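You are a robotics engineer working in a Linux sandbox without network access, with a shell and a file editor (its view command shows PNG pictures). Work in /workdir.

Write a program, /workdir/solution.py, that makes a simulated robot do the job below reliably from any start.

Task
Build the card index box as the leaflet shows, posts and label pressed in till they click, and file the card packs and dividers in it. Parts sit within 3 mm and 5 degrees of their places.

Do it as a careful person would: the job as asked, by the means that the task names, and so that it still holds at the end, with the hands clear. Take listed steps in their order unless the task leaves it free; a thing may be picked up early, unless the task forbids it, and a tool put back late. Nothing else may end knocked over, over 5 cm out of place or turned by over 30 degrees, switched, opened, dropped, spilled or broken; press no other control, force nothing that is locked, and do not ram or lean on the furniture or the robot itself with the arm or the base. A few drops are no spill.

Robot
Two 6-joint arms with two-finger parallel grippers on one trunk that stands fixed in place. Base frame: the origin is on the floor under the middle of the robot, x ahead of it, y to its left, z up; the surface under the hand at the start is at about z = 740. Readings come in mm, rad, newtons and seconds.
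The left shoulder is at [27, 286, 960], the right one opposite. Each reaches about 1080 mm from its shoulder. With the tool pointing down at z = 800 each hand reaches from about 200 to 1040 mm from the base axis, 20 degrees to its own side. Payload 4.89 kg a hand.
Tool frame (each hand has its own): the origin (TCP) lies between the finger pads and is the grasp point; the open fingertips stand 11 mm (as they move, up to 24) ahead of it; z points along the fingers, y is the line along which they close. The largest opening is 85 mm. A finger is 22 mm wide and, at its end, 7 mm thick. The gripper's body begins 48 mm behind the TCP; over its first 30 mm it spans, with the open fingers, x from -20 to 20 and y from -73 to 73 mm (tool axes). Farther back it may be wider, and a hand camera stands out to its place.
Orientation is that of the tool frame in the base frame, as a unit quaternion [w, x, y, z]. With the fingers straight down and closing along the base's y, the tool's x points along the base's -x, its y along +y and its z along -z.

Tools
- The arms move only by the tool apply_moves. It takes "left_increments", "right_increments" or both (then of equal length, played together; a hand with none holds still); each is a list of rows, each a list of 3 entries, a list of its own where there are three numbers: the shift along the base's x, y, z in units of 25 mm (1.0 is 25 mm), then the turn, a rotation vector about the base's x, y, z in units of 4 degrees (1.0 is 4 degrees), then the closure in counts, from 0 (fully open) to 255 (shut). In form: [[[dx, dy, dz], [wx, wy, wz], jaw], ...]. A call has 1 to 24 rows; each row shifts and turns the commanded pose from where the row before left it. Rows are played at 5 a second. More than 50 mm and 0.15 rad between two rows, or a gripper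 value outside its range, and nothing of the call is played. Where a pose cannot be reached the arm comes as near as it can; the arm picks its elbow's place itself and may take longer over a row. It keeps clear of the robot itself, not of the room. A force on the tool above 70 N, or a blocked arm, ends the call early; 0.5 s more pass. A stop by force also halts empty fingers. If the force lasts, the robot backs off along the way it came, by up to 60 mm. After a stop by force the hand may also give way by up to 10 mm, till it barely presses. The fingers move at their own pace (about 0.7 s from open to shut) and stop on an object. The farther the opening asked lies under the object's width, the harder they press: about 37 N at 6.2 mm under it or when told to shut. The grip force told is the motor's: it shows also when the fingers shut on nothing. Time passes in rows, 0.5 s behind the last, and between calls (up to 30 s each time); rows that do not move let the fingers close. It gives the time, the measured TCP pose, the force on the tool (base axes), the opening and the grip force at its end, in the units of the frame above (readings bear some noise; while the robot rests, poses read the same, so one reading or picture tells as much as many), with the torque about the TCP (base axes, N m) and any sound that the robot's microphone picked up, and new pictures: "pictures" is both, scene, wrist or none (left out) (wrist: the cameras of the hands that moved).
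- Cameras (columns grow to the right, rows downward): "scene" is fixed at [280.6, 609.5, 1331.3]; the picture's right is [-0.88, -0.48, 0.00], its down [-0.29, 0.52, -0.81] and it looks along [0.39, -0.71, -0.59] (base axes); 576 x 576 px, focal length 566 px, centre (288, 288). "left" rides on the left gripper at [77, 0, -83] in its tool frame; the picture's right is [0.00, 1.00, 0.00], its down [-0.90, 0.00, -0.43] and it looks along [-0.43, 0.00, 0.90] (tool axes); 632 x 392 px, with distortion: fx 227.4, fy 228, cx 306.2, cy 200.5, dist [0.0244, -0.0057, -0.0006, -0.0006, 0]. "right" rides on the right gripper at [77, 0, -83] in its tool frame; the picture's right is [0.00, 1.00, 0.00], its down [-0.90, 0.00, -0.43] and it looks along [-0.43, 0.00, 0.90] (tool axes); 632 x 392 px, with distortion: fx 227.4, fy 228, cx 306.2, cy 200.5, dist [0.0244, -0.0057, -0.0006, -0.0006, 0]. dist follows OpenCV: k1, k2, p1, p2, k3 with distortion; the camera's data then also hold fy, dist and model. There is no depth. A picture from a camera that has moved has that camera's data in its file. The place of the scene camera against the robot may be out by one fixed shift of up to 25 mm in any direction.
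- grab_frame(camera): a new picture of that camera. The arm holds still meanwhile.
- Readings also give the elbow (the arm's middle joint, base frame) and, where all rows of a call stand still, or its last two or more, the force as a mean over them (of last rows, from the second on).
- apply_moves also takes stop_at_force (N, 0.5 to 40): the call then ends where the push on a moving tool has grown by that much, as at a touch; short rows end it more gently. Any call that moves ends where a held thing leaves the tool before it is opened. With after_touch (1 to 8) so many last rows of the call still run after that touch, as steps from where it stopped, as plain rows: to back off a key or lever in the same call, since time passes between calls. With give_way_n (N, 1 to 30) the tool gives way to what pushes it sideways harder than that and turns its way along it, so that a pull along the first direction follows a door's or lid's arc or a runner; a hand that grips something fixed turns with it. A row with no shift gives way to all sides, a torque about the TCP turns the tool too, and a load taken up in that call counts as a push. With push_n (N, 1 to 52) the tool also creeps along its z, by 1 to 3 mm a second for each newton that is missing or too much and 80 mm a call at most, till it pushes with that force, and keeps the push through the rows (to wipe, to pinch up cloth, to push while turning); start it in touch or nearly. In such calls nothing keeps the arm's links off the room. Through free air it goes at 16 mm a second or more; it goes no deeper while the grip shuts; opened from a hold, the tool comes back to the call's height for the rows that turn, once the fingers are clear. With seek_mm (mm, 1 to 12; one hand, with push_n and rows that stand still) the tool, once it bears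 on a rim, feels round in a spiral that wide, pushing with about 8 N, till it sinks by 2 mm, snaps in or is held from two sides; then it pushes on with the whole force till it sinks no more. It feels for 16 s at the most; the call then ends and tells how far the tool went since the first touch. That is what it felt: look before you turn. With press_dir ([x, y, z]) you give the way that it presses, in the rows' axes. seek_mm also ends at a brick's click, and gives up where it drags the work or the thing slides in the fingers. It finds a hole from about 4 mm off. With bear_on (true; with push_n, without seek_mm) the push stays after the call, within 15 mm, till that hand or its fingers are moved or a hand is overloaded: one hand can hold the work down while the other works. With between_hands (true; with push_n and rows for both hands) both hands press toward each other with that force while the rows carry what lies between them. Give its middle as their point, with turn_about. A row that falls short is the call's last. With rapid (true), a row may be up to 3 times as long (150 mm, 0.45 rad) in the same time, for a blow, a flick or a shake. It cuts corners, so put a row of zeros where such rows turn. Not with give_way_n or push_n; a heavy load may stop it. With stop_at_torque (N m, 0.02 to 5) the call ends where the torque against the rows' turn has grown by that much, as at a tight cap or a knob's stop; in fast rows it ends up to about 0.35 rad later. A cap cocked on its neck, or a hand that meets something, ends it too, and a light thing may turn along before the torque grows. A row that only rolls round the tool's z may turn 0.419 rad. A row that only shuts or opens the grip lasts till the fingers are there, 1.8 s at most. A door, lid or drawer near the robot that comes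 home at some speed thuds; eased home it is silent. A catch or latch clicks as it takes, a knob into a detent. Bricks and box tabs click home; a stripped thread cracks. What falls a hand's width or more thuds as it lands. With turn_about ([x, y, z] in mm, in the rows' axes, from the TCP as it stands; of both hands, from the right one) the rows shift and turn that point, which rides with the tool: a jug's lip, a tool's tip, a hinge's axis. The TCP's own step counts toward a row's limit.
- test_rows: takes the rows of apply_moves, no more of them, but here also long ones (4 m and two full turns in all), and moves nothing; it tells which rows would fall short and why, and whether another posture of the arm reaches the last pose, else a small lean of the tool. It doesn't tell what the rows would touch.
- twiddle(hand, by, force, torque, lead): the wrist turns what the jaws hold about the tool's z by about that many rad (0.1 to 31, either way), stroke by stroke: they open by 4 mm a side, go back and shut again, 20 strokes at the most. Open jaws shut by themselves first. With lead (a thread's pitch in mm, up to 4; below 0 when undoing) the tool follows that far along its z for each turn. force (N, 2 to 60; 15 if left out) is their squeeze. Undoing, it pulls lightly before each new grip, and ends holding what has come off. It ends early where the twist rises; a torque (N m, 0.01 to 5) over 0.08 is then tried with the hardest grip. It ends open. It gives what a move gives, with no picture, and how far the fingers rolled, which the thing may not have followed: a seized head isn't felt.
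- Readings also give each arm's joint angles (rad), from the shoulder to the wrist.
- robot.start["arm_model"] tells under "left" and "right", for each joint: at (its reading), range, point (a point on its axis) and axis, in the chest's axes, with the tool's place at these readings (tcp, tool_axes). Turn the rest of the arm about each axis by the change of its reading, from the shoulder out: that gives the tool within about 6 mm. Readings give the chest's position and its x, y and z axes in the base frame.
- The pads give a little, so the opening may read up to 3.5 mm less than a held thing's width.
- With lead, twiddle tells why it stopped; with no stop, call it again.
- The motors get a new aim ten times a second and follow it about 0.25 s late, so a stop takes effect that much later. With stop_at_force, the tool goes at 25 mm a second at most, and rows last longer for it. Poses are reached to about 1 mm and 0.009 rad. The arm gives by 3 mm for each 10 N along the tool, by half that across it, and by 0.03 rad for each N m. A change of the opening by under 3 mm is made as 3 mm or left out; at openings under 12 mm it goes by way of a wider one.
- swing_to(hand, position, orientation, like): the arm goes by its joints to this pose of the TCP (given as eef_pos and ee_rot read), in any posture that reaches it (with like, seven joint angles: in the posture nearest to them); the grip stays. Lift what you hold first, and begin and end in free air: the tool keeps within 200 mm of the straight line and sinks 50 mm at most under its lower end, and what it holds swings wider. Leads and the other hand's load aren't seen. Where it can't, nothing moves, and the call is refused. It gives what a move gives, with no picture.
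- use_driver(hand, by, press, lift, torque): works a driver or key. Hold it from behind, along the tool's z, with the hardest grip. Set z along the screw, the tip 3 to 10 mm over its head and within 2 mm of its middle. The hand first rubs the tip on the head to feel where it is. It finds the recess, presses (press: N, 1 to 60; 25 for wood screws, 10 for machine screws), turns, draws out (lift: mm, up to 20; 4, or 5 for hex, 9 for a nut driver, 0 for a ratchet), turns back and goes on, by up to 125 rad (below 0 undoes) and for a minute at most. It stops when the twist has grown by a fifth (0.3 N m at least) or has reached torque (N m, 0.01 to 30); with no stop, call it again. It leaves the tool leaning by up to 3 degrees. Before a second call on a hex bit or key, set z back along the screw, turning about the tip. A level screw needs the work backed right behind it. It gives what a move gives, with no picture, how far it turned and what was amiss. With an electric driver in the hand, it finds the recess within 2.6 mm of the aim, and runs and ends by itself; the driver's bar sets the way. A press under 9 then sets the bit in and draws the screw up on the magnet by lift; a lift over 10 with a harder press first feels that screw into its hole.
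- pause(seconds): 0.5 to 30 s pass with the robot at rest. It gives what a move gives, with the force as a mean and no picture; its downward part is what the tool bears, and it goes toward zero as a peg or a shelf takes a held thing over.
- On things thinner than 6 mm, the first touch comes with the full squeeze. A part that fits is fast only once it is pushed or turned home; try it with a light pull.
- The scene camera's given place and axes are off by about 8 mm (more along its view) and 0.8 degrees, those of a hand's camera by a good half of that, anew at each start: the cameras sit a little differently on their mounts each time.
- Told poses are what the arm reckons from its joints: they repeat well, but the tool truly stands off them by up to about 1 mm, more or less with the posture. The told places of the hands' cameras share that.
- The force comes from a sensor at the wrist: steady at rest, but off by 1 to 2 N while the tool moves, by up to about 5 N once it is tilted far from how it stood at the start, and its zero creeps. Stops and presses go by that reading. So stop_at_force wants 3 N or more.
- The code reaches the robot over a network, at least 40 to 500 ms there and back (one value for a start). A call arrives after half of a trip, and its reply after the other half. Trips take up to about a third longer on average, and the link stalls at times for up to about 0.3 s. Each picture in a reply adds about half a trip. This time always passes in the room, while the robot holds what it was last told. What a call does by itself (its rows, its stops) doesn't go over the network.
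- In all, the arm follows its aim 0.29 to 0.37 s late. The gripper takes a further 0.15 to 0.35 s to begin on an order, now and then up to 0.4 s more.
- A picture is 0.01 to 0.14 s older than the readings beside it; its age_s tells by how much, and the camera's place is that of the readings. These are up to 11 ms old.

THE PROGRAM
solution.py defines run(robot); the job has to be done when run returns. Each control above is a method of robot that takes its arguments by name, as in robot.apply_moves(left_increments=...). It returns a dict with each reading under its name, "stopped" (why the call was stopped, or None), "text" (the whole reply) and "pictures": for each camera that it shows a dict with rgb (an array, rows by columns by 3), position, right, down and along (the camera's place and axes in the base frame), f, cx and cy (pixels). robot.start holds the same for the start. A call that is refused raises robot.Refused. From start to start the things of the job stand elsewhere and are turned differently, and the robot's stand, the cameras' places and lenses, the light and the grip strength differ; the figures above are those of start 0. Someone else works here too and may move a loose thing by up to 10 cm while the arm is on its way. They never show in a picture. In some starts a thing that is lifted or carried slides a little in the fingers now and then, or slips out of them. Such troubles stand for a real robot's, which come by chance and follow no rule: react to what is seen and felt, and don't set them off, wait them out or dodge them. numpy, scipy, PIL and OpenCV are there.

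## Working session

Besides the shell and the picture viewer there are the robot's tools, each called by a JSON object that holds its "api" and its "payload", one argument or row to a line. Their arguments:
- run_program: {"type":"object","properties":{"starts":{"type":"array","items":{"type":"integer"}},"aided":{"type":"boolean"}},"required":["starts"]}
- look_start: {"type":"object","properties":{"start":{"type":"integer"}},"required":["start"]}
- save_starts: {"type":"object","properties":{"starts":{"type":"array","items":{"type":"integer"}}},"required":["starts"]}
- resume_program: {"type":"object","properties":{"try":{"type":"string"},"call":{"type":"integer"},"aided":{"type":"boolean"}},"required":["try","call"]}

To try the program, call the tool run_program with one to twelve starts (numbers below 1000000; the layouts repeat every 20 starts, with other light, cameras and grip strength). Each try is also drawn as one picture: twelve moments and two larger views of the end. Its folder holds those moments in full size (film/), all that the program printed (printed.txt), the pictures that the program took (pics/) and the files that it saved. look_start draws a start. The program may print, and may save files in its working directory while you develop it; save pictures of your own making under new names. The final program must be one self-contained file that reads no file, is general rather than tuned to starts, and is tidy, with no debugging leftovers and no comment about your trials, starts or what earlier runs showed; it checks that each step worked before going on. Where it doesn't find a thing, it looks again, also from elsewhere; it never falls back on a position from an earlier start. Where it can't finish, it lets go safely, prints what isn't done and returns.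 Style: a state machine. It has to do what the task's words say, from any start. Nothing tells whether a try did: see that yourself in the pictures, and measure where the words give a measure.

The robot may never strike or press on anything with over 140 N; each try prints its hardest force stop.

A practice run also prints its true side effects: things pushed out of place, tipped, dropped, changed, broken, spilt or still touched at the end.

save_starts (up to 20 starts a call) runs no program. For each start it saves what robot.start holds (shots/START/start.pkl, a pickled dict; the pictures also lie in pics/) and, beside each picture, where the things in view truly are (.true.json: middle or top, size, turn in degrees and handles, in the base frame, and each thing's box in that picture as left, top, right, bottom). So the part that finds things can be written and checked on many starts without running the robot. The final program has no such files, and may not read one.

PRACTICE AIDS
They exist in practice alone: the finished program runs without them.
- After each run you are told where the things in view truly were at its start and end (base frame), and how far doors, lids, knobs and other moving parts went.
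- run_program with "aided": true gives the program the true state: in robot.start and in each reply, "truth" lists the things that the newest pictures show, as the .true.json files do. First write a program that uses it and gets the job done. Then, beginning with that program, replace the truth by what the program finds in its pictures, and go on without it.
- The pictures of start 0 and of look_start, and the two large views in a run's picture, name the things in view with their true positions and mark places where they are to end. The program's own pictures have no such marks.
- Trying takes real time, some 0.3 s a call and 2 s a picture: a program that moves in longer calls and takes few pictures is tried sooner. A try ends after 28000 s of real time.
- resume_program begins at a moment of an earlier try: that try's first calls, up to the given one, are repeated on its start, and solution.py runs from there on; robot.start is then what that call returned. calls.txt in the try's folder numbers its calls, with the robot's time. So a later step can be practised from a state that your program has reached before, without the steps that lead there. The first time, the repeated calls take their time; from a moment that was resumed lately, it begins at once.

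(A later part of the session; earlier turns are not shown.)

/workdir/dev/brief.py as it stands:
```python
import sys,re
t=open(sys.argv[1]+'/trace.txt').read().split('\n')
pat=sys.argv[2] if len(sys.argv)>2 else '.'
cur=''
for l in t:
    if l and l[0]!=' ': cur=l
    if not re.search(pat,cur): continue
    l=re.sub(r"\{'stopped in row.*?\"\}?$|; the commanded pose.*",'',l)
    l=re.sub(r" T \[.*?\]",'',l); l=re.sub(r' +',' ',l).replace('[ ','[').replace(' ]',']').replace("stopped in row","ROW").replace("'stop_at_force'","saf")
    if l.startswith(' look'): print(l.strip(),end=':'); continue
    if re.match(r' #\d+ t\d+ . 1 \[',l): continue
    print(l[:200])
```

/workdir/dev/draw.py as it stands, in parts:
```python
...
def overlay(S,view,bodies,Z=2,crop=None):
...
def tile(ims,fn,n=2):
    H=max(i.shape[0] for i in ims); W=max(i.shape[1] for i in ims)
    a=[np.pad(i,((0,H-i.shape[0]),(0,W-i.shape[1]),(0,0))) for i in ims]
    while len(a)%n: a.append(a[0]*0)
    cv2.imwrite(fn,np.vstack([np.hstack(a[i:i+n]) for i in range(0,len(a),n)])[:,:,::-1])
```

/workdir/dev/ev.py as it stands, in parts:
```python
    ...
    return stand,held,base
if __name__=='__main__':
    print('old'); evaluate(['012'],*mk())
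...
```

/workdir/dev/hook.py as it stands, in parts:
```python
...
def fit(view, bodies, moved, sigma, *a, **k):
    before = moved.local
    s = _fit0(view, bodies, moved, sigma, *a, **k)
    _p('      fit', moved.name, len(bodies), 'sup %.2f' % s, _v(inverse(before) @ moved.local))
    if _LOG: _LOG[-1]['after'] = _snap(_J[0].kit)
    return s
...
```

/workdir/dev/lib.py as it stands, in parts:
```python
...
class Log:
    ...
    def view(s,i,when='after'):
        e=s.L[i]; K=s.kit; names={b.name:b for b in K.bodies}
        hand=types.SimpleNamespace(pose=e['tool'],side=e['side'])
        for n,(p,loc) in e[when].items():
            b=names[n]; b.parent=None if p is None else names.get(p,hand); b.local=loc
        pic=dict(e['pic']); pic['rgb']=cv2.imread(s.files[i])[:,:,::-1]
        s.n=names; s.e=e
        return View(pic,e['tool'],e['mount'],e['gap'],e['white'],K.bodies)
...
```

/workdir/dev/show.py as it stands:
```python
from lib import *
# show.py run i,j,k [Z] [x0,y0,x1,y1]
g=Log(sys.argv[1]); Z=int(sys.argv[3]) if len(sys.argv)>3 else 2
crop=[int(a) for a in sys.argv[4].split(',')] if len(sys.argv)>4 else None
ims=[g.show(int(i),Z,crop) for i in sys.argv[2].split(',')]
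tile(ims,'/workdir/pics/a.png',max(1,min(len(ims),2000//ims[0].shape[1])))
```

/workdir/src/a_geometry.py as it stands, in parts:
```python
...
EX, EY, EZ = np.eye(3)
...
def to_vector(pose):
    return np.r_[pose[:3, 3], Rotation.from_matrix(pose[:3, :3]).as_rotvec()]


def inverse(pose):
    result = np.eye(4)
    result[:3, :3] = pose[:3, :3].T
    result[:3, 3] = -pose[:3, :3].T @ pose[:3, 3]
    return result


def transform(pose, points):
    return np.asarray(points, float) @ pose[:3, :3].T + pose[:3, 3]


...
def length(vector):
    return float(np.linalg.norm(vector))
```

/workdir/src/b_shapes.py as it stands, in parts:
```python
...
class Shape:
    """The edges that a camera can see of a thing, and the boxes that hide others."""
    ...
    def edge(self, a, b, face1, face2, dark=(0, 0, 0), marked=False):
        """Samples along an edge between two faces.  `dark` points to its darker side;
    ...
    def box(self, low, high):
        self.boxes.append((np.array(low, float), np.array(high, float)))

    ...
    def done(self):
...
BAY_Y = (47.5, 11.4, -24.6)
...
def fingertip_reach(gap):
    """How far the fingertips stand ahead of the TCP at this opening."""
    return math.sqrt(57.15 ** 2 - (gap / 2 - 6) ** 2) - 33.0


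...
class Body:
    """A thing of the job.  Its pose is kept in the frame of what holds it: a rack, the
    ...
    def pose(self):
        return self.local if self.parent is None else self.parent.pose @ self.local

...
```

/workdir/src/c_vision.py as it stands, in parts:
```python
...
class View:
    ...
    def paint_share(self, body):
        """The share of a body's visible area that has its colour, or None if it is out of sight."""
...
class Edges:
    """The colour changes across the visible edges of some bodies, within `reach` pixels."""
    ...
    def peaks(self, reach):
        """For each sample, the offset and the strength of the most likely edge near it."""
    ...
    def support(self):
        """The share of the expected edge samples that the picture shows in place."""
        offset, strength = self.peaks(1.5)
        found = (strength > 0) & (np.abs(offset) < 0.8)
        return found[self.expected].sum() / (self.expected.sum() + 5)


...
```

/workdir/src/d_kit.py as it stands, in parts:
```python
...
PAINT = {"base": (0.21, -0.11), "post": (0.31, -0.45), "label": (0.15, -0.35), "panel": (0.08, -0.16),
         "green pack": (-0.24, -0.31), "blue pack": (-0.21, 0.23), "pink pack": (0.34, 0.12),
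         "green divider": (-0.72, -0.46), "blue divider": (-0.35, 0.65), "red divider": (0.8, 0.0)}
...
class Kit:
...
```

View /workdir/pics/a.png

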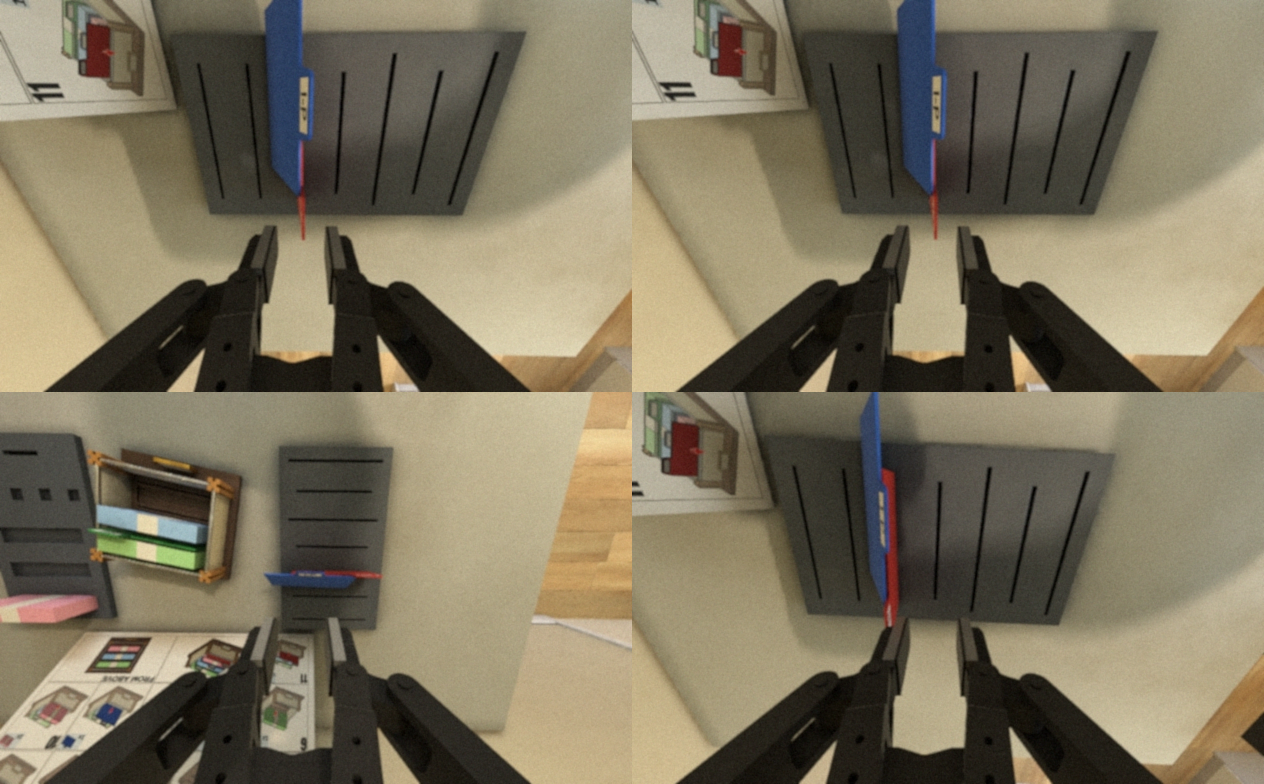

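```bash
cd /workdir/dev; cat > slides.py <<'EOF'
from lib import *
import re
for d in sorted(sum([glob.glob('/workdir/runs/%s_start*'%a) for a in sys.argv[1:]],[])):
    try: L=pickle.load(open(d+'/log.pkl','rb'))
    except: continue
    K=Kit(); N={b.name:b for b in K.bodies}; n=0; out=[]; seen=set()
    for i,e in enumerate(L):
        for nm,(p,loc) in e['after'].items():
            if p in('left','right') and p==e['side'] and e['truth']:
                b=N[nm]; T=e['tool']@loc; c=transform(T,[0,0,b.shape.size[2]/2])
                C=[t for t in e['truth'] if sorted(t.get('size',[]))==sorted(b.shape.size.tolist())]
                if not C: continue
                t=min(C,key=lambda t:length(t['centre']-c)); dv=(t['centre']-c)@T[:3,:3]
                tilt=math.degrees(math.acos(min(1,T[2,2]))); seen.add(nm)
                if abs(dv[0])>2.2 or abs(dv[2])>1.3 or abs(t['tilt']-tilt)>1.5: out.append('%d %s %s tilt %d/%.0f'%(i,nm,dv.round(1),t['tilt'],tilt))
    tr=open(d+'/trace.txt').read()
    print(d[-11:],len(seen),'parts; lost:',re.findall(r'LOST (.*)',tr),out[:6])
EOF
python3 slides.py 010 011 012 015 016 017
```

```text
/010_start0 0 parts; lost: [] []
010_start21 0 parts; lost: [] []
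/011_start0 1 parts; lost: [] ['20 post 1 [-0.7 -0.1  0.1] tilt 10/12', '21 post 1 [-0.6  0.4  0.1] tilt 4/7', '22 post 1 [-0.6 -0.6  0.2] tilt 8/12', '23 post 1 [-1.  -0.7  0.1] tilt 3/9', '24 post 1 [-0.6  0.3  0.2] tilt 6/12']
/011_start1 13 parts; lost: [] ['38 label holder [2.4 0.9 0.8] tilt 0/1', '49 front panel [0.5 0.7 1.5] tilt 0/1', '64 right panel [-0.9  0.2  3.1] tilt 0/0', '65 right panel [-1.3  0.4  2.8] tilt 1/0', '72 green divider [-0.2  0.8 -1.4] tilt 1/1', '88 blue divider [-0.   0.5 -1.6] tilt 0/0']
/011_start2 7 parts; lost: [] ['22 post 2 [-0.5  0.1  1.4] tilt 0/0', '38 back panel [-0.2  1.   5. ] tilt 1/0', '39 back panel [0.3 1.3 5.5] tilt 1/0', '40 back panel [0.1 0.7 4.8] tilt 0/0', '101 front panel [-0.1  0.8 -3.4] tilt 0/0', '102 front panel [ 0.8  0.8 -3.8] tilt 0/0']
/012_start0 12 parts; lost: [] ['16 post 1 [ 1.1 -0.2  1.7] tilt 0/0', '17 post 1 [ 0.3 -0.6  1.7] tilt 0/0', '18 post 1 [ 1.6 -0.6  1.5] tilt 0/0', '21 post 2 [ 0.3 -0.6  1.4] tilt 1/1', '23 post 2 [1.  0.  1.4] tilt 1/0', '26 post 3 [1.3 0.  1.8] tilt 0/0']
/012_start1 12 parts; lost: [] ['16 post 1 [ 2.5 -0.4  1.2] tilt 1/1', '17 post 1 [2.2 0.3 1.7] tilt 0/0', '20 post 2 [2.9 0.4 1.2] tilt 1/0', '21 post 2 [2.3 0.4 1.3] tilt 0/0', '24 post 3 [ 2.1 -0.1  1.5] tilt 1/0', '25 post 3 [ 2.5 -0.3  1.1] tilt 0/0']
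/012_start2 4 parts; lost: [] ['16 post 1 [-1.3  0.3  1.8] tilt 0/0', '17 post 1 [-1.8  0.2  2.4] tilt 0/0', '20 post 2 [-1.3  0.   2. ] tilt 0/0', '21 post 2 [-0.8 -0.   2. ] tilt 1/0', '24 post 3 [-1.7 -0.3  2.2] tilt 0/0', '25 post 3 [-1.   0.5  2.2] tilt 0/0']
/012_start3 15 parts; lost: [] ['16 post 1 [ 2.3 -0.6  0.9] tilt 0/0', '17 post 1 [ 2.3 -0.9  0.6] tilt 0/0', '21 post 2 [ 1.6 -0.1  1.6] tilt 0/0', '24 post 3 [ 2.2 -0.8  1.4] tilt 1/1', '25 post 3 [ 2.2 -0.1  1.5] tilt 0/0', '28 post 4 [ 2.5 -0.5  1.3] tilt 0/0']
/012_start4 11 parts; lost: [] ['16 post 1 [-2.  -1.1  2.5] tilt 1/1', '17 post 1 [-1.5 -1.2  1.5] tilt 0/0', '20 post 2 [-1.3 -1.3  1.4] tilt 1/1', '21 post 2 [-1.3 -0.7  1.6] tilt 0/0', '24 post 3 [-1.1 -1.   2.2] tilt 0/0', '25 post 3 [-0.6 -0.7  2.3] tilt 0/0']
/012_start5 11 parts; lost: [] ['16 post 1 [ 2.1 -0.9  1.9] tilt 1/1', '17 post 1 [2.2 0.  1.4] tilt 0/0', '25 post 3 [1.4 0.2 1.3] tilt 0/0', '57 green divider [ 1.4  1.2 -3.3] tilt 0/0', '58 green divider [ 1.2  0.  -2.7] tilt 0/0', '59 green divider [ 0.9  0.5 -2.7] tilt 0/1']
015_start10 1 parts; lost: [] ['22 post 1 [ 40.  -20.6 -44.5] tilt 0/0', '23 post 1 [ 40.  -15.7 -44.8] tilt 0/1']
015_start11 3 parts; lost: [] ['16 post 1 [ 0.1  0.7 -2.5] tilt 0/0', '17 post 1 [ 0.5  0.7 -2.4] tilt 0/0', '24 post 3 [ 0.3  0.5 -2.3] tilt 0/0', '25 post 3 [ 1.3  0.5 -2.3] tilt 0/0']
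/015_start6 2 parts; lost: [] []
/015_start7 1 parts; lost: [] ['16 post 1 [  50.6   18.1 -158.4] tilt 0/0', '17 post 1 [  50.6   18.1 -158.4] tilt 0/0', '18 post 1 [  50.6   18.1 -158.4] tilt 0/0', '19 post 1 [  50.    18.9 -157.2] tilt 0/0', '20 post 1 [  50.    18.9 -157.2] tilt 0/0', '21 post 1 [  50.    18.9 -157.2] tilt 0/0']
/015_start8 9 parts; lost: [] ['49 right panel [-0.4 -0.2 -5.1] tilt 0/1', '50 right panel [-0.1  0.3 -5.2] tilt 1/0', '51 right panel [-0.5 -0.7 -5.1] tilt 1/0', '52 right panel [-0.7 -0.2 -5.1] tilt 1/0', '53 right panel [-0.7 -0.2 -4.9] tilt 1/0', '54 right panel [-0.9 -0.9 -4.9] tilt 1/0']
/015_start9 15 parts; lost: [] []
016_start10 14 parts; lost: [] []
016_start11 11 parts; lost: [] ['32 label holder [-0.   1.4 -8.8] tilt 0/0', '37 back panel [-1.2 -0.8 -8.1] tilt 1/0']
016_start19 14 parts; lost: [] []
/016_start6 9 parts; lost: [] ['55 right panel [-4.5  0.7  3.9] tilt 14/1', '56 right panel [-4.5  0.1  3.3] tilt 15/0', '57 right panel [-4.8  0.7  3.5] tilt 14/0']
/016_start7 14 parts; lost: [] []
/016_start8 13 parts; lost: ['left panel', 'blue pack', 'blue divider', 'blue divider', 'blue divider', 'blue divider'] ['24 post 3 [ 0.4 -0.1 -1.4] tilt 0/0', '38 back panel [-1.1  1.  -3.3] tilt 0/1', '39 back panel [-0.7  1.5 -3.5] tilt 0/0', '40 back panel [-0.4  0.7 -3.6] tilt 0/1', '41 back panel [-1.4  1.6 -2.9] tilt 1/1', '45 front panel [-0.3  0.9 -5.7] tilt 0/1']
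017_start11 1 parts; lost: [] []
017_start19 1 parts; lost: [] []
```

```bash
cd /workdir/dev; cat > fing.py <<'EOF'
from lib import *
def pads_shape(gap):
    tip=fingertip_reach(gap); s=Shape((22,gap,36),1.0)
    for side in (-1,1):
        y=side*gap/2; n=-side*EY
        s.edge((-11,y,tip),(11,y,tip),n,EZ)
        s.edge((-11,y,tip-30),(-11,y,tip),n,-EX)
    s.box((-1,-1,0),(1,1,1)); return s.done()
if __name__=='__main__':
  g=Log(sys.argv[1]); ims=[]
  for i in map(int,sys.argv[2].split(',')):
    v=g.view(i); b=Body('pads',pads_shape(v.gap),None,None,v.tool); v.hidden=lambda p,*a,**k:np.zeros(len(p),bool)
    s=fit(v,[b],b,(0.5,2,1,1e-4,1e-4,1e-4),(0,1.5,0,0,0,0))
    print(i,v.gap,s,to_vector(inverse(v.tool)@b.local)[:3])
    ims.append(overlay(S,v,[b],6,[230,190,390,330]))
  tile(ims,'/workdir/pics/a.png',2)
EOF
python3 fing.py 016_start6 15,19,36,48
```

```text
15 31.6 0.9504950495049505 [ 1.09 -0.26 -0.98]
19 31.9 0.9405940594059405 [ 0.77 -0.27 -0.51]
36 20.0 0.8910891089108911 [ 0.54 -0.64 -1.05]
48 20.0 0.7524752475247525 [ 0.73 -0.56  0.23]
```

View /workdir/pics/a.png

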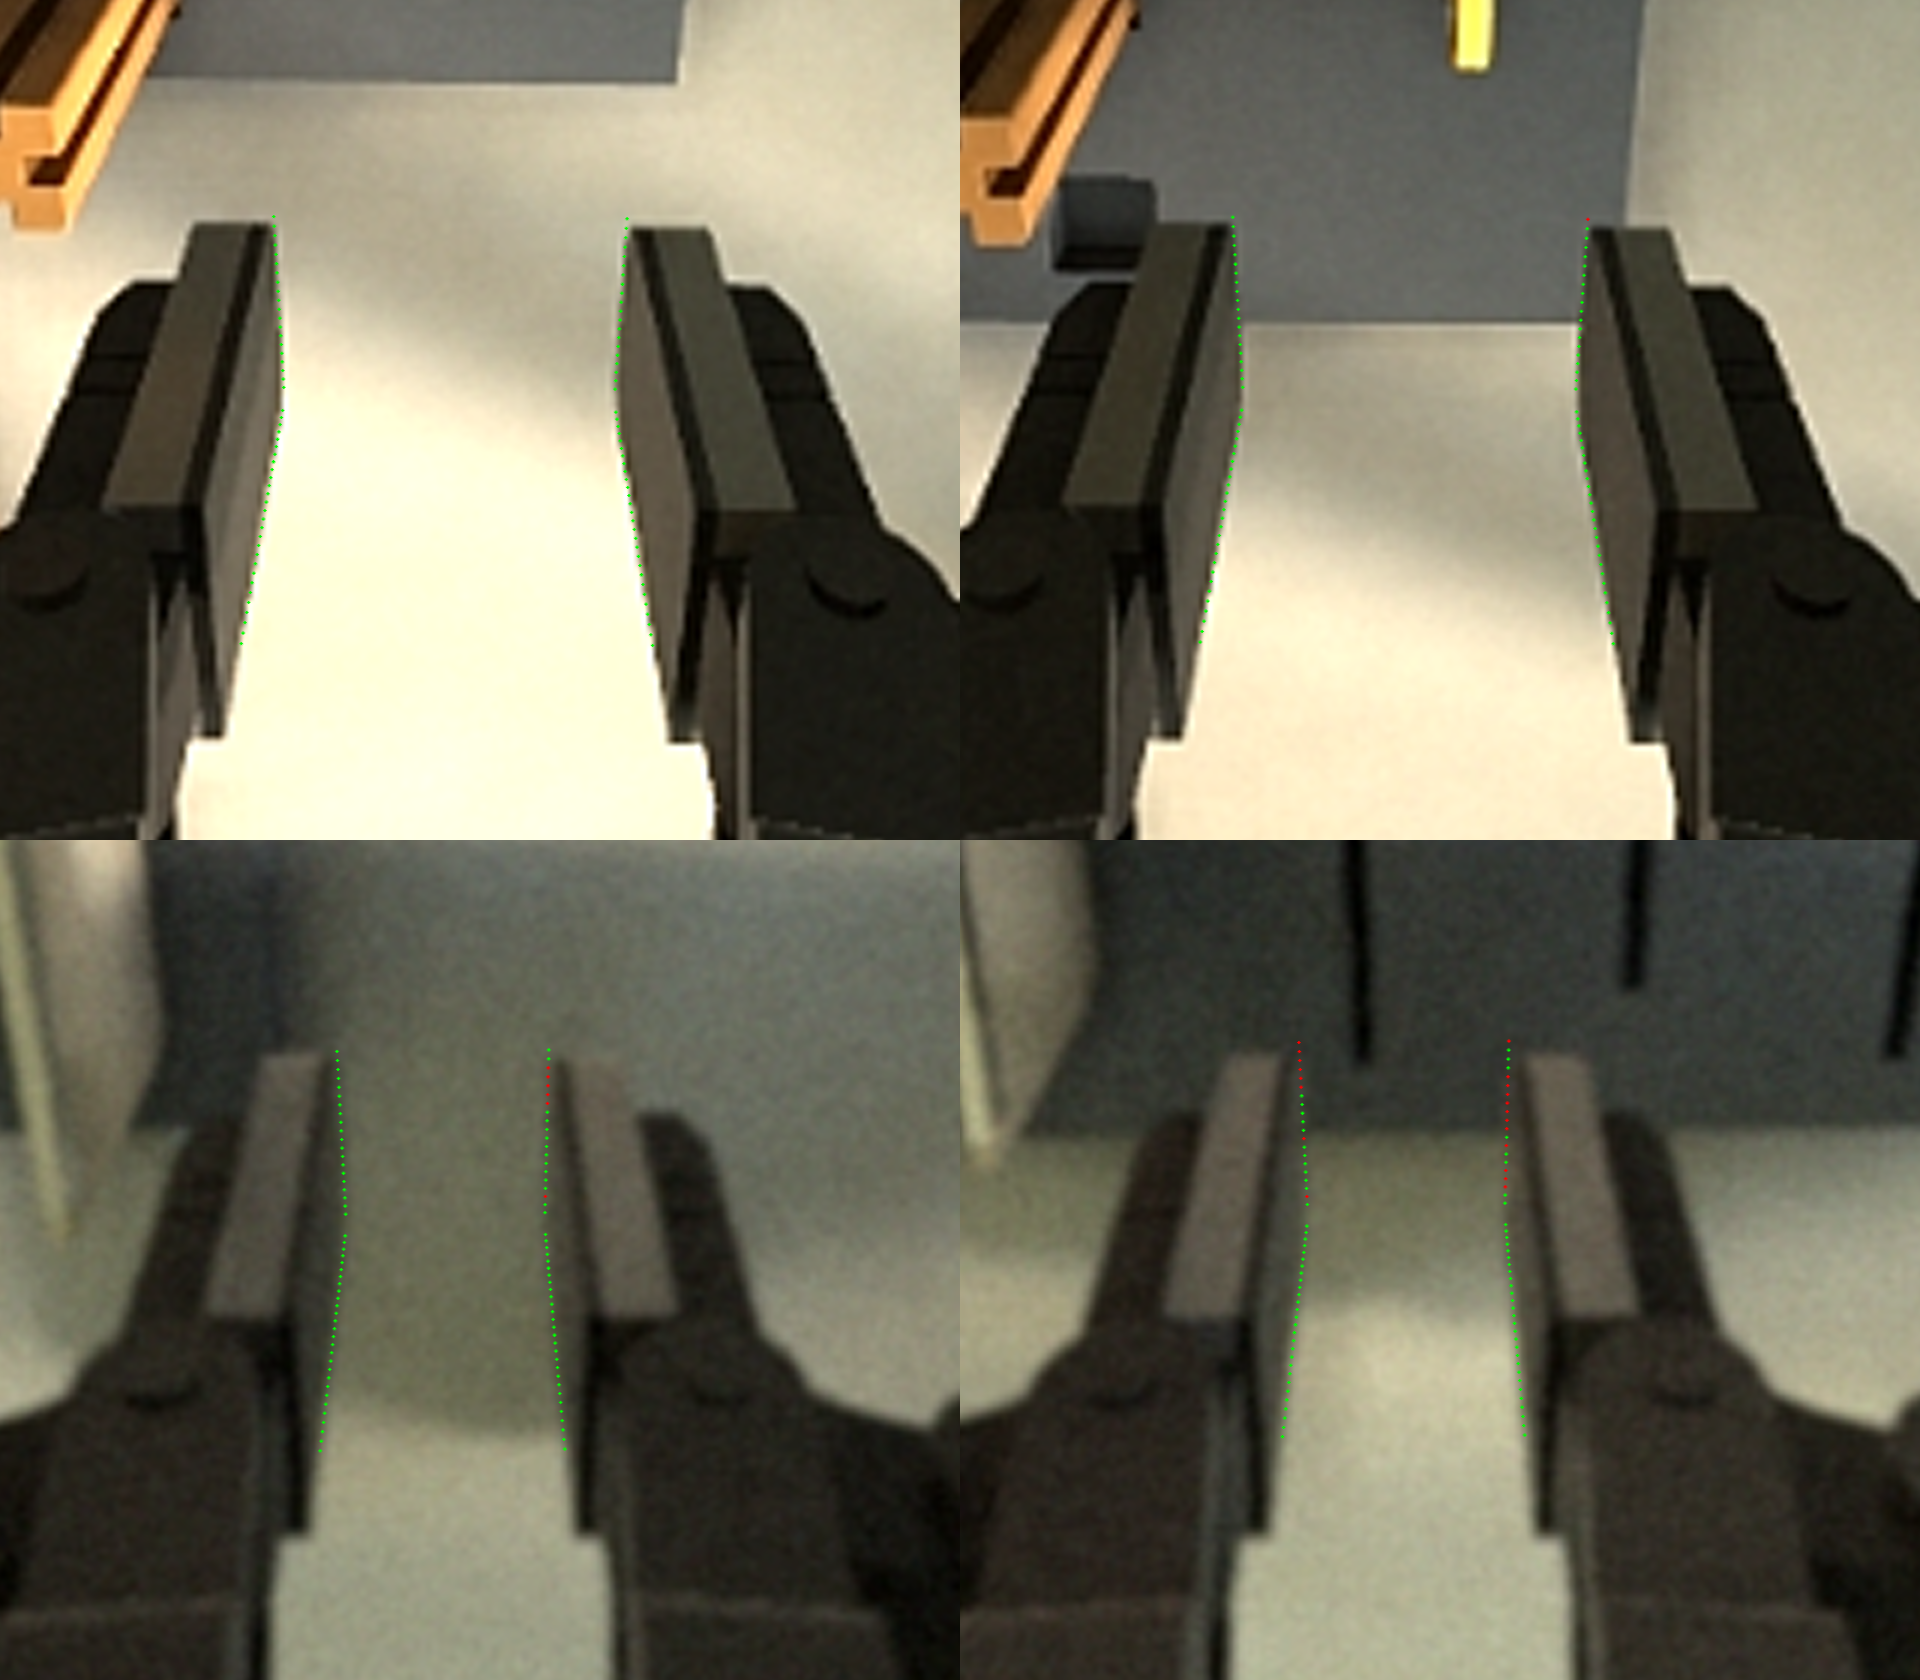

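```bash
cd /workdir/dev; cat > fing2.py <<'EOF'
from fing import *
import collections
for run in ['015_start9']+['016_start%d'%s for s in (6,7,8,10,11,19)]:
    g=Log(run); R=collections.defaultdict(list)
    for i,e in enumerate(g.L):
        if e['gap']<7 or any(p==e['side'] for p,l in e['after'].values()) or i<1: continue
        if e['gap']>80 and i not in (6,13): continue
        v=g.view(i); b=Body('pads',pads_shape(v.gap),None,None,v.tool); v.hidden=lambda p,*a,**k:np.zeros(len(p),bool)
        s=fit(v,[b],b,(0.5,2,1,1e-4,1e-4,1e-4),(0,1.5,0,0,0,0))
        if s>0.7: R[e['side'][0],int(e['gap']//12)*12].append(to_vector(inverse(v.tool)@b.local)[1])
    print(run,' | '.join('%s%d n%d %.2f±%.2f'%(*k,len(v),np.median(v),np.std(v)) for k,v in sorted(R.items())))
EOF
python3 fing2.py
```

```text
015_start9 l0 n7 -0.43±0.11 | l12 n7 -0.41±0.01 | l84 n1 -0.43±0.00 | r12 n2 0.41±0.04 | r24 n7 0.34±0.05 | r36 n3 0.43±0.12 | r84 n1 0.36±0.00
016_start6 l0 n1 -0.56±0.00 | l12 n4 -0.61±0.03 | l84 n1 -0.67±0.00 | r12 n1 -0.25±0.00 | r24 n4 -0.26±0.01 | r84 n1 -0.27±0.00
016_start7 l0 n9 -0.76±0.35 | l12 n4 -0.71±0.01 | l24 n6 -0.77±0.02 | l84 n1 -0.74±0.00 | r12 n1 0.21±0.00 | r24 n8 0.20±0.04 | r36 n2 0.24±0.07 | r84 n1 0.19±0.00
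016_start8 l0 n6 -0.55±0.17 | l12 n4 -0.30±0.06 | l24 n15 -0.27±0.06 | l84 n1 -0.42±0.00 | r0 n1 0.77±0.00 | r12 n1 0.46±0.00 | r24 n6 0.55±0.02 | r36 n13 0.59±0.03 | r84 n1 0.49±0.00
016_start10 l0 n2 0.11±0.02 | l12 n4 0.19±0.03 | l24 n5 0.15±0.02 | l84 n1 0.17±0.00 | r12 n1 0.11±0.00 | r24 n7 0.13±0.05 | r36 n33 0.10±0.10 | r84 n1 0.10±0.00
016_start11 l0 n9 -0.33±0.10 | l12 n4 -0.36±0.04 | l24 n6 -0.37±0.01 | l84 n1 -0.43±0.00 | r12 n1 0.30±0.00 | r24 n5 0.30±0.03 | r36 n1 0.34±0.00 | r84 n1 0.26±0.00
016_start19 l0 n10 -0.10±0.10 | l12 n4 -0.16±0.01 | l24 n7 -0.17±0.01 | l84 n1 -0.23±0.00 | r12 n1 -0.53±0.00 | r24 n8 -0.51±0.04 | r36 n2 -0.50±0.04 | r84 n1 -0.58±0.00
```

```bash
cd /workdir; python3 dev/show.py 016_start10 72,73 2; python3 dev/brief.py runs/016_start8 'FIND blue pack' | grep fit | cut -c1-100 | head -12
```

```text
look 65: fit card rack 3 sup 0.70 [0.17 0.34 -0.18 0.01 -0. 0.08]
 fit blue pack 1 sup 0.96 [-0.16 -0.03 -0. 0.13 -0. -0.15]
look 66: fit card rack 3 sup 0.52 [0.16 -0.27 -0.16 0.01 -0. 0.07]
look 67: fit card rack 3 sup 0.45 [22.31 17.09 -2.64 -0.18 0.88 7.37]
 fit card rack 3 sup 0.74 [10.03 14.68 -0.46 0.68 -0.27 2.86]
 fit card rack 3 sup 0.58 [-21.11 16.7 1.68 1.12 -1.27 -5.34]
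look 68: fit card rack 3 sup 0.48 [-0.09 -0.82 -0.12 0.01 -0. 0.2]
look 69: fit card rack 3 sup 0.34 [20.73 15.53 -3.01 -0.83 0.26 6.14]
 fit card rack 3 sup 0.73 [-1.02 16.78 -0.65 0.62 -0.23 -0.11]
 fit card rack 3 sup 0.60 [-21.36 16.41 1.3 1.1 -1.2 -5.47]
look 70: fit card rack 3 sup 0.51 [-0.05 -0.1 -0.13 0.01 -0. 0.15]
look 71: fit card rack 3 sup 0.43 [20.97 16.29 -3.38 -0.59 0.61 7.14]
```

View /workdir/pics/a.png

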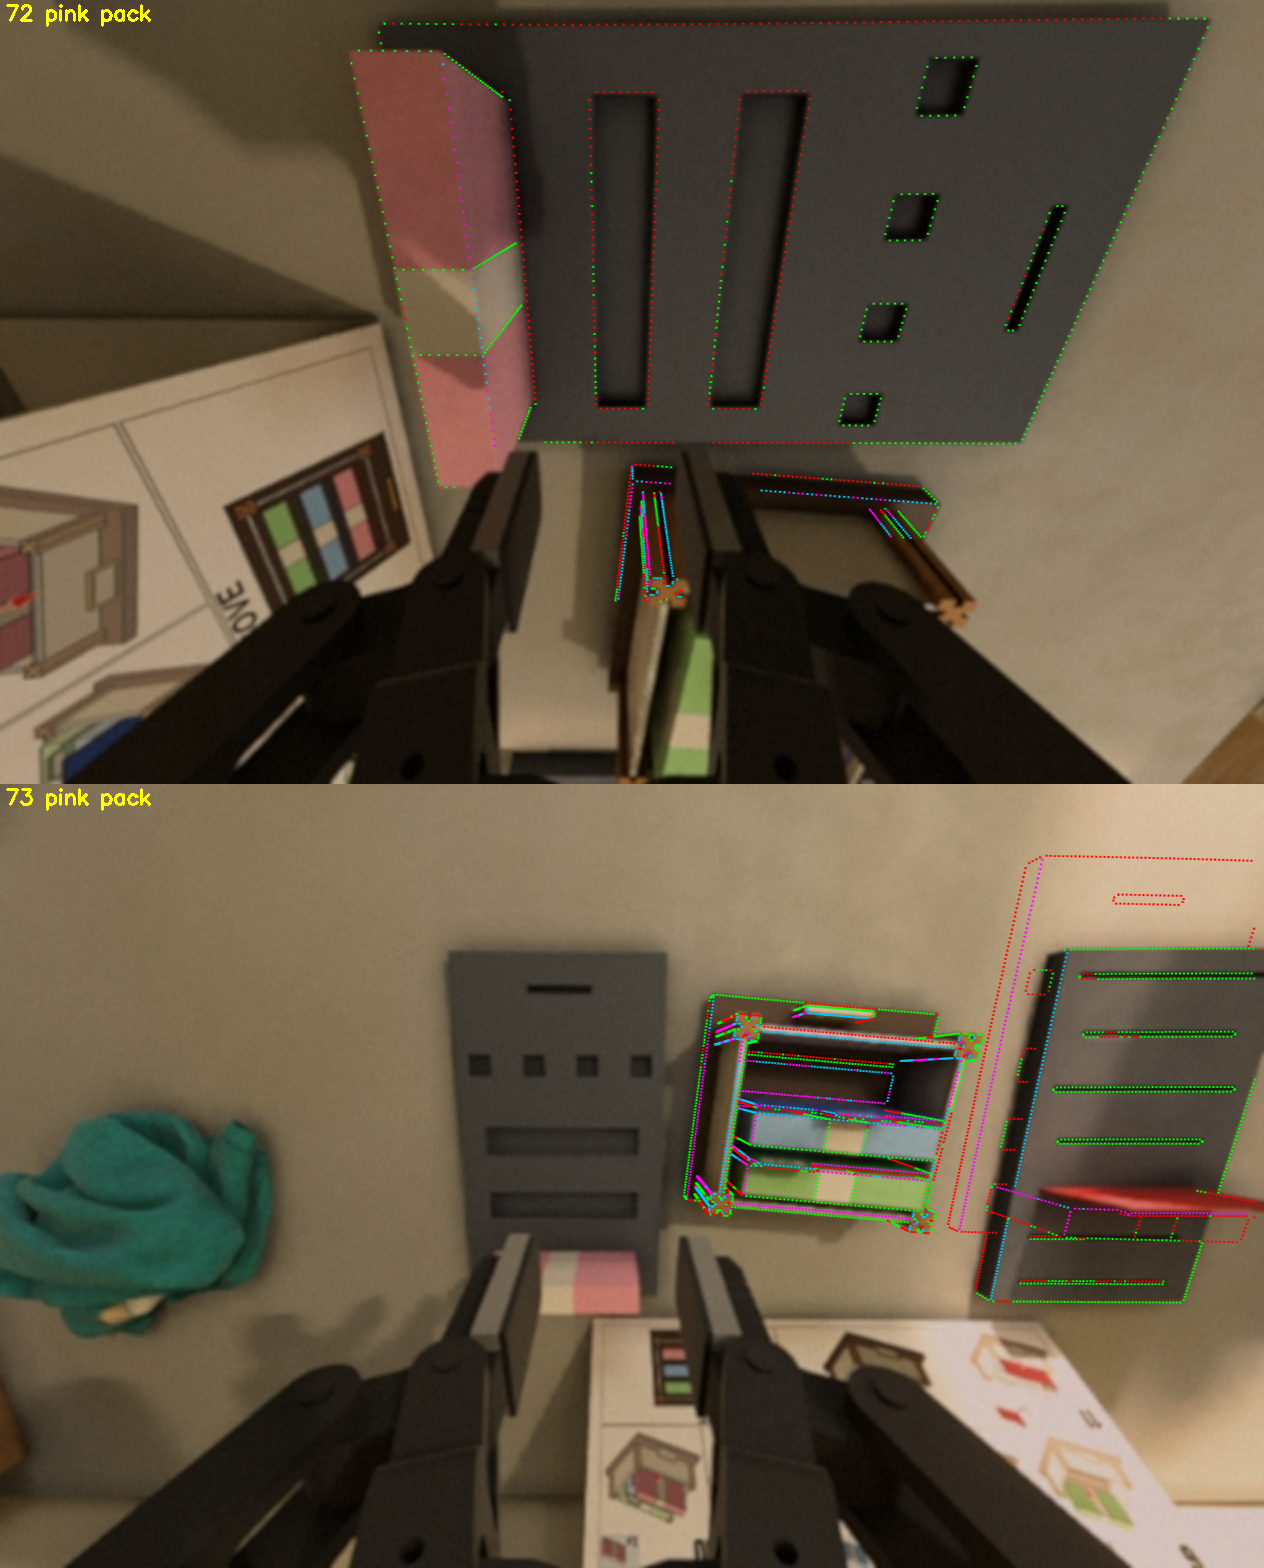

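```bash
cd /workdir/dev; cat > t5.py <<'EOF'
from lib import *
import collections
def meas(v,holder,x,y,w,d):
    out=[]
    for ax in (0,1):
      for sg in (-1,1):
        s=Shape(holder.shape.size,2); h=holder.shape.size[2]
        c=np.array([x,y,h]); half=np.array([w/2,d/2]); e=np.eye(3)
        a=c+e[ax]*half[ax]*sg; s.edge(a-e[1-ax]*half[1-ax]*.8,a+e[1-ax]*half[1-ax]*.8,EZ,EZ,(0,0,0),True); s.box((0,0,0),(1,1,1)); s.done()
        b=Body('e',s,None,None,holder.pose); E=Edges(v,[b],3)
        if len(E.points)<5: out.append(np.nan); continue
        o,st=E.peaks(3); r=E.rate@holder.pose[:3,ax]
        out.append(half[ax]+sg*np.median((o/r)[st>0]) if (st>0).mean()>.6 else np.nan)
    return out
R=collections.defaultdict(list)
for run in ['015_start9']+['016_start%d'%s for s in (7,8,10,11,19)]:
    g=Log(run)
    for i,e in enumerate(g.L):
        if e['part']=='pink pack' and e['after']['pink pack'][0]=='card rack' and e['tool'][2,3]<900:
            v=g.view(i)
            for y in (2,58): R['rack'].append(meas(v,g.kit.card_rack,0,y,130,25))
        if i in (4,10,13) or (e['part'] and 'panel' in e['part'] and e['after'][e['part']][0]=='left'):
            v=g.view(i)
            for k,y in enumerate(BAY_Y): R['bay%d'%k].append(meas(v,g.kit.base,0,y,129,24))
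for k,v in R.items(): print(k,len(v),np.nanmedian(v,0),np.nanstd(v,0))
EOF
python3 t5.py
```

```text
bay0 70 [nan nan nan nan] [nan nan nan nan]
bay1 70 [nan nan nan nan] [nan nan nan nan]
bay2 70 [nan nan nan nan] [nan nan nan nan]
rack 28 [nan nan nan nan] [nan nan nan nan]/workdir/dev/t5.py:25: RuntimeWarning: All-NaN slice encountered
  for k,v in R.items(): print(k,len(v),np.nanmedian(v,0),np.nanstd(v,0))
numpy/lib/_nanfunctions_impl.py:2015: RuntimeWarning: Degrees of freedom <= 0 for slice.
  var = nanvar(a, axis=axis, dtype=dtype, out=out, ddof=ddof,
```

```bash
cd /workdir/dev; sed -i 's/c=np.array(\[x,y,h\])/c=np.array([x,y,h+0.7])/; s/b=Body(.e.,s,None,None,holder.pose); E=Edges(v,\[b\],3)/b=Body("e",s,None,None,holder.pose@shift(z=-0.7)); v.bodies=[q for q in v.bodies if q is not holder]; E=Edges(v,[b],3)/' t5.py; python3 t5.py
```

```text
bay0 70 [64.59 64.58 12.22 12.05] [0.63 0.61 0.2  0.68]
bay1 70 [64.59 64.62 12.1  12.14] [0.54 0.43 0.19 0.21]
bay2 70 [64.57 64.62 12.08 12.17] [0.52 0.17 0.38 0.24]
rack 28 [64.54 64.73 12.13 12.2 ] [0.13 0.26 0.1  0.23]
```

```bash
cd /workdir/dev; cat > t6.py <<'EOF'
from lib import *
import collections
R=collections.defaultdict(list)
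for run in sum([glob.glob('/workdir/runs/%s_start*'%a) for a in sys.argv[1:]],[]):
    g=Log(run); tr=open(g.run+'/trace.txt').read().split('\n'); st={}; cur=''
    for l in tr:
        if l and l[0]!=' ': cur=l.split()[0]
        if l.startswith('    look'): st[int(l.split()[1])]=cur
    for i,e in enumerate(g.L):
        if st[i]=='FIND' and e['tool'][2,3]<950:
            v=g.view(i); p=g.n[e['part']]
            if p.parent is p.rack:
                R['slot',p.name.split()[-1] if 'post' not in p.name else 'post',1].append((Edges(v,[p],1.5).support(),v.paint_share(p) or 0))
                for q in g.kit.parts:
                    if q.done is False and q.parent is g.kit.base and q.rack is p.rack and abs(q.slot[1,3]-p.slot[1,3])<60:
                        old=q.parent,q.local; q.parent,q.local=q.rack,q.slot; s=fit(v,[q],q,(1,1,.02,q.kind.sway,.0002,.01),(1,2,0,1.2*q.kind.sway,0,.01))
                        R['slot',q.name.split()[-1] if 'post' not in q.name else 'post',0].append((s,v.paint_share(q) or 0)); q.parent,q.local=old
        if st[i]=='CHECK' and e['part'].split()[-1] in('pack','divider'):
            v=g.view(i)
            for q in g.kit.parts:
                on=q.parent is g.kit.base; old=q.parent,q.local
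                if not on: q.parent,q.local=g.kit.base,q.seat
                R['seat',q.name.split()[-1] if 'post' not in q.name else 'post',int(on)].append((Edges(v,[q],1.5).support(),v.paint_share(q) if v.paint_share(q) is not None else np.nan)); q.parent,q.local=old
for k,v in sorted(R.items()): v=np.array(v); print(k,len(v),'sup',np.percentile(v[:,0],[0,10,50,90,100]),'paint',np.nanpercentile(v[:,1],[0,10,50,90,100]))
EOF
python3 t6.py 016
```

```text
('seat', 'divider', 0) 74 sup [0.16 0.23 0.37 0.54 0.79] paint [0.   0.   0.   0.11 0.52]
('seat', 'divider', 1) 46 sup [0.38 0.62 0.79 0.89 0.94] paint [0.39 0.67 0.89 1.   1.  ]
('seat', 'holder', 1) 40 sup [0.55 0.63 0.8  0.88 0.9 ] paint [0.41 0.83 0.98 1.   1.  ]
('seat', 'pack', 0) 50 sup [0.07 0.11 0.27 0.5  0.67] paint [0.   0.   0.   0.08 0.28]
('seat', 'pack', 1) 70 sup [0.36 0.58 0.82 0.94 0.97] paint [0.22 0.63 0.7  0.89 1.  ]
('seat', 'panel', 1) 160 sup [0.   0.41 0.83 0.91 0.92] paint [0.   0.   0.08 0.69 0.94]
('seat', 'post', 1) 160 sup [0.   0.4  0.71 0.85 0.94] paint [0.61 0.88 1.   1.   1.  ]
('slot', 'divider', 0) 8 sup [0.17 0.21 0.26 0.32 0.35] paint [0. 0. 0. 0. 0.]
('slot', 'divider', 1) 13 sup [0.38 0.44 0.77 0.91 0.92] paint [0. 0. 1. 1. 1.]
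('slot', 'holder', 1) 6 sup [0.65 0.65 0.75 0.78 0.79] paint [0.18 0.19 0.25 0.32 0.33]
('slot', 'pack', 0) 23 sup [0.24 0.26 0.3  0.32 0.35] paint [0.   0.   0.1  0.24 0.29]
('slot', 'pack', 1) 28 sup [0.3  0.41 0.95 0.97 0.97] paint [0.68 0.7  0.71 0.73 0.73]
('slot', 'panel', 0) 20 sup [0.09 0.19 0.5  0.73 0.75] paint [0.   0.   0.   0.04 0.06]
('slot', 'panel', 1) 25 sup [0.84 0.88 0.92 0.94 0.95] paint [0.   0.   0.02 0.11 0.54]
('slot', 'post', 0) 60 sup [0.   0.   0.09 0.24 0.3 ] paint [0. 0. 0. 0. 0.]
('slot', 'post', 1) 24 sup [0.66 0.72 0.77 0.85 0.89] paint [0.98 0.99 1.   1.   1.  ]
```

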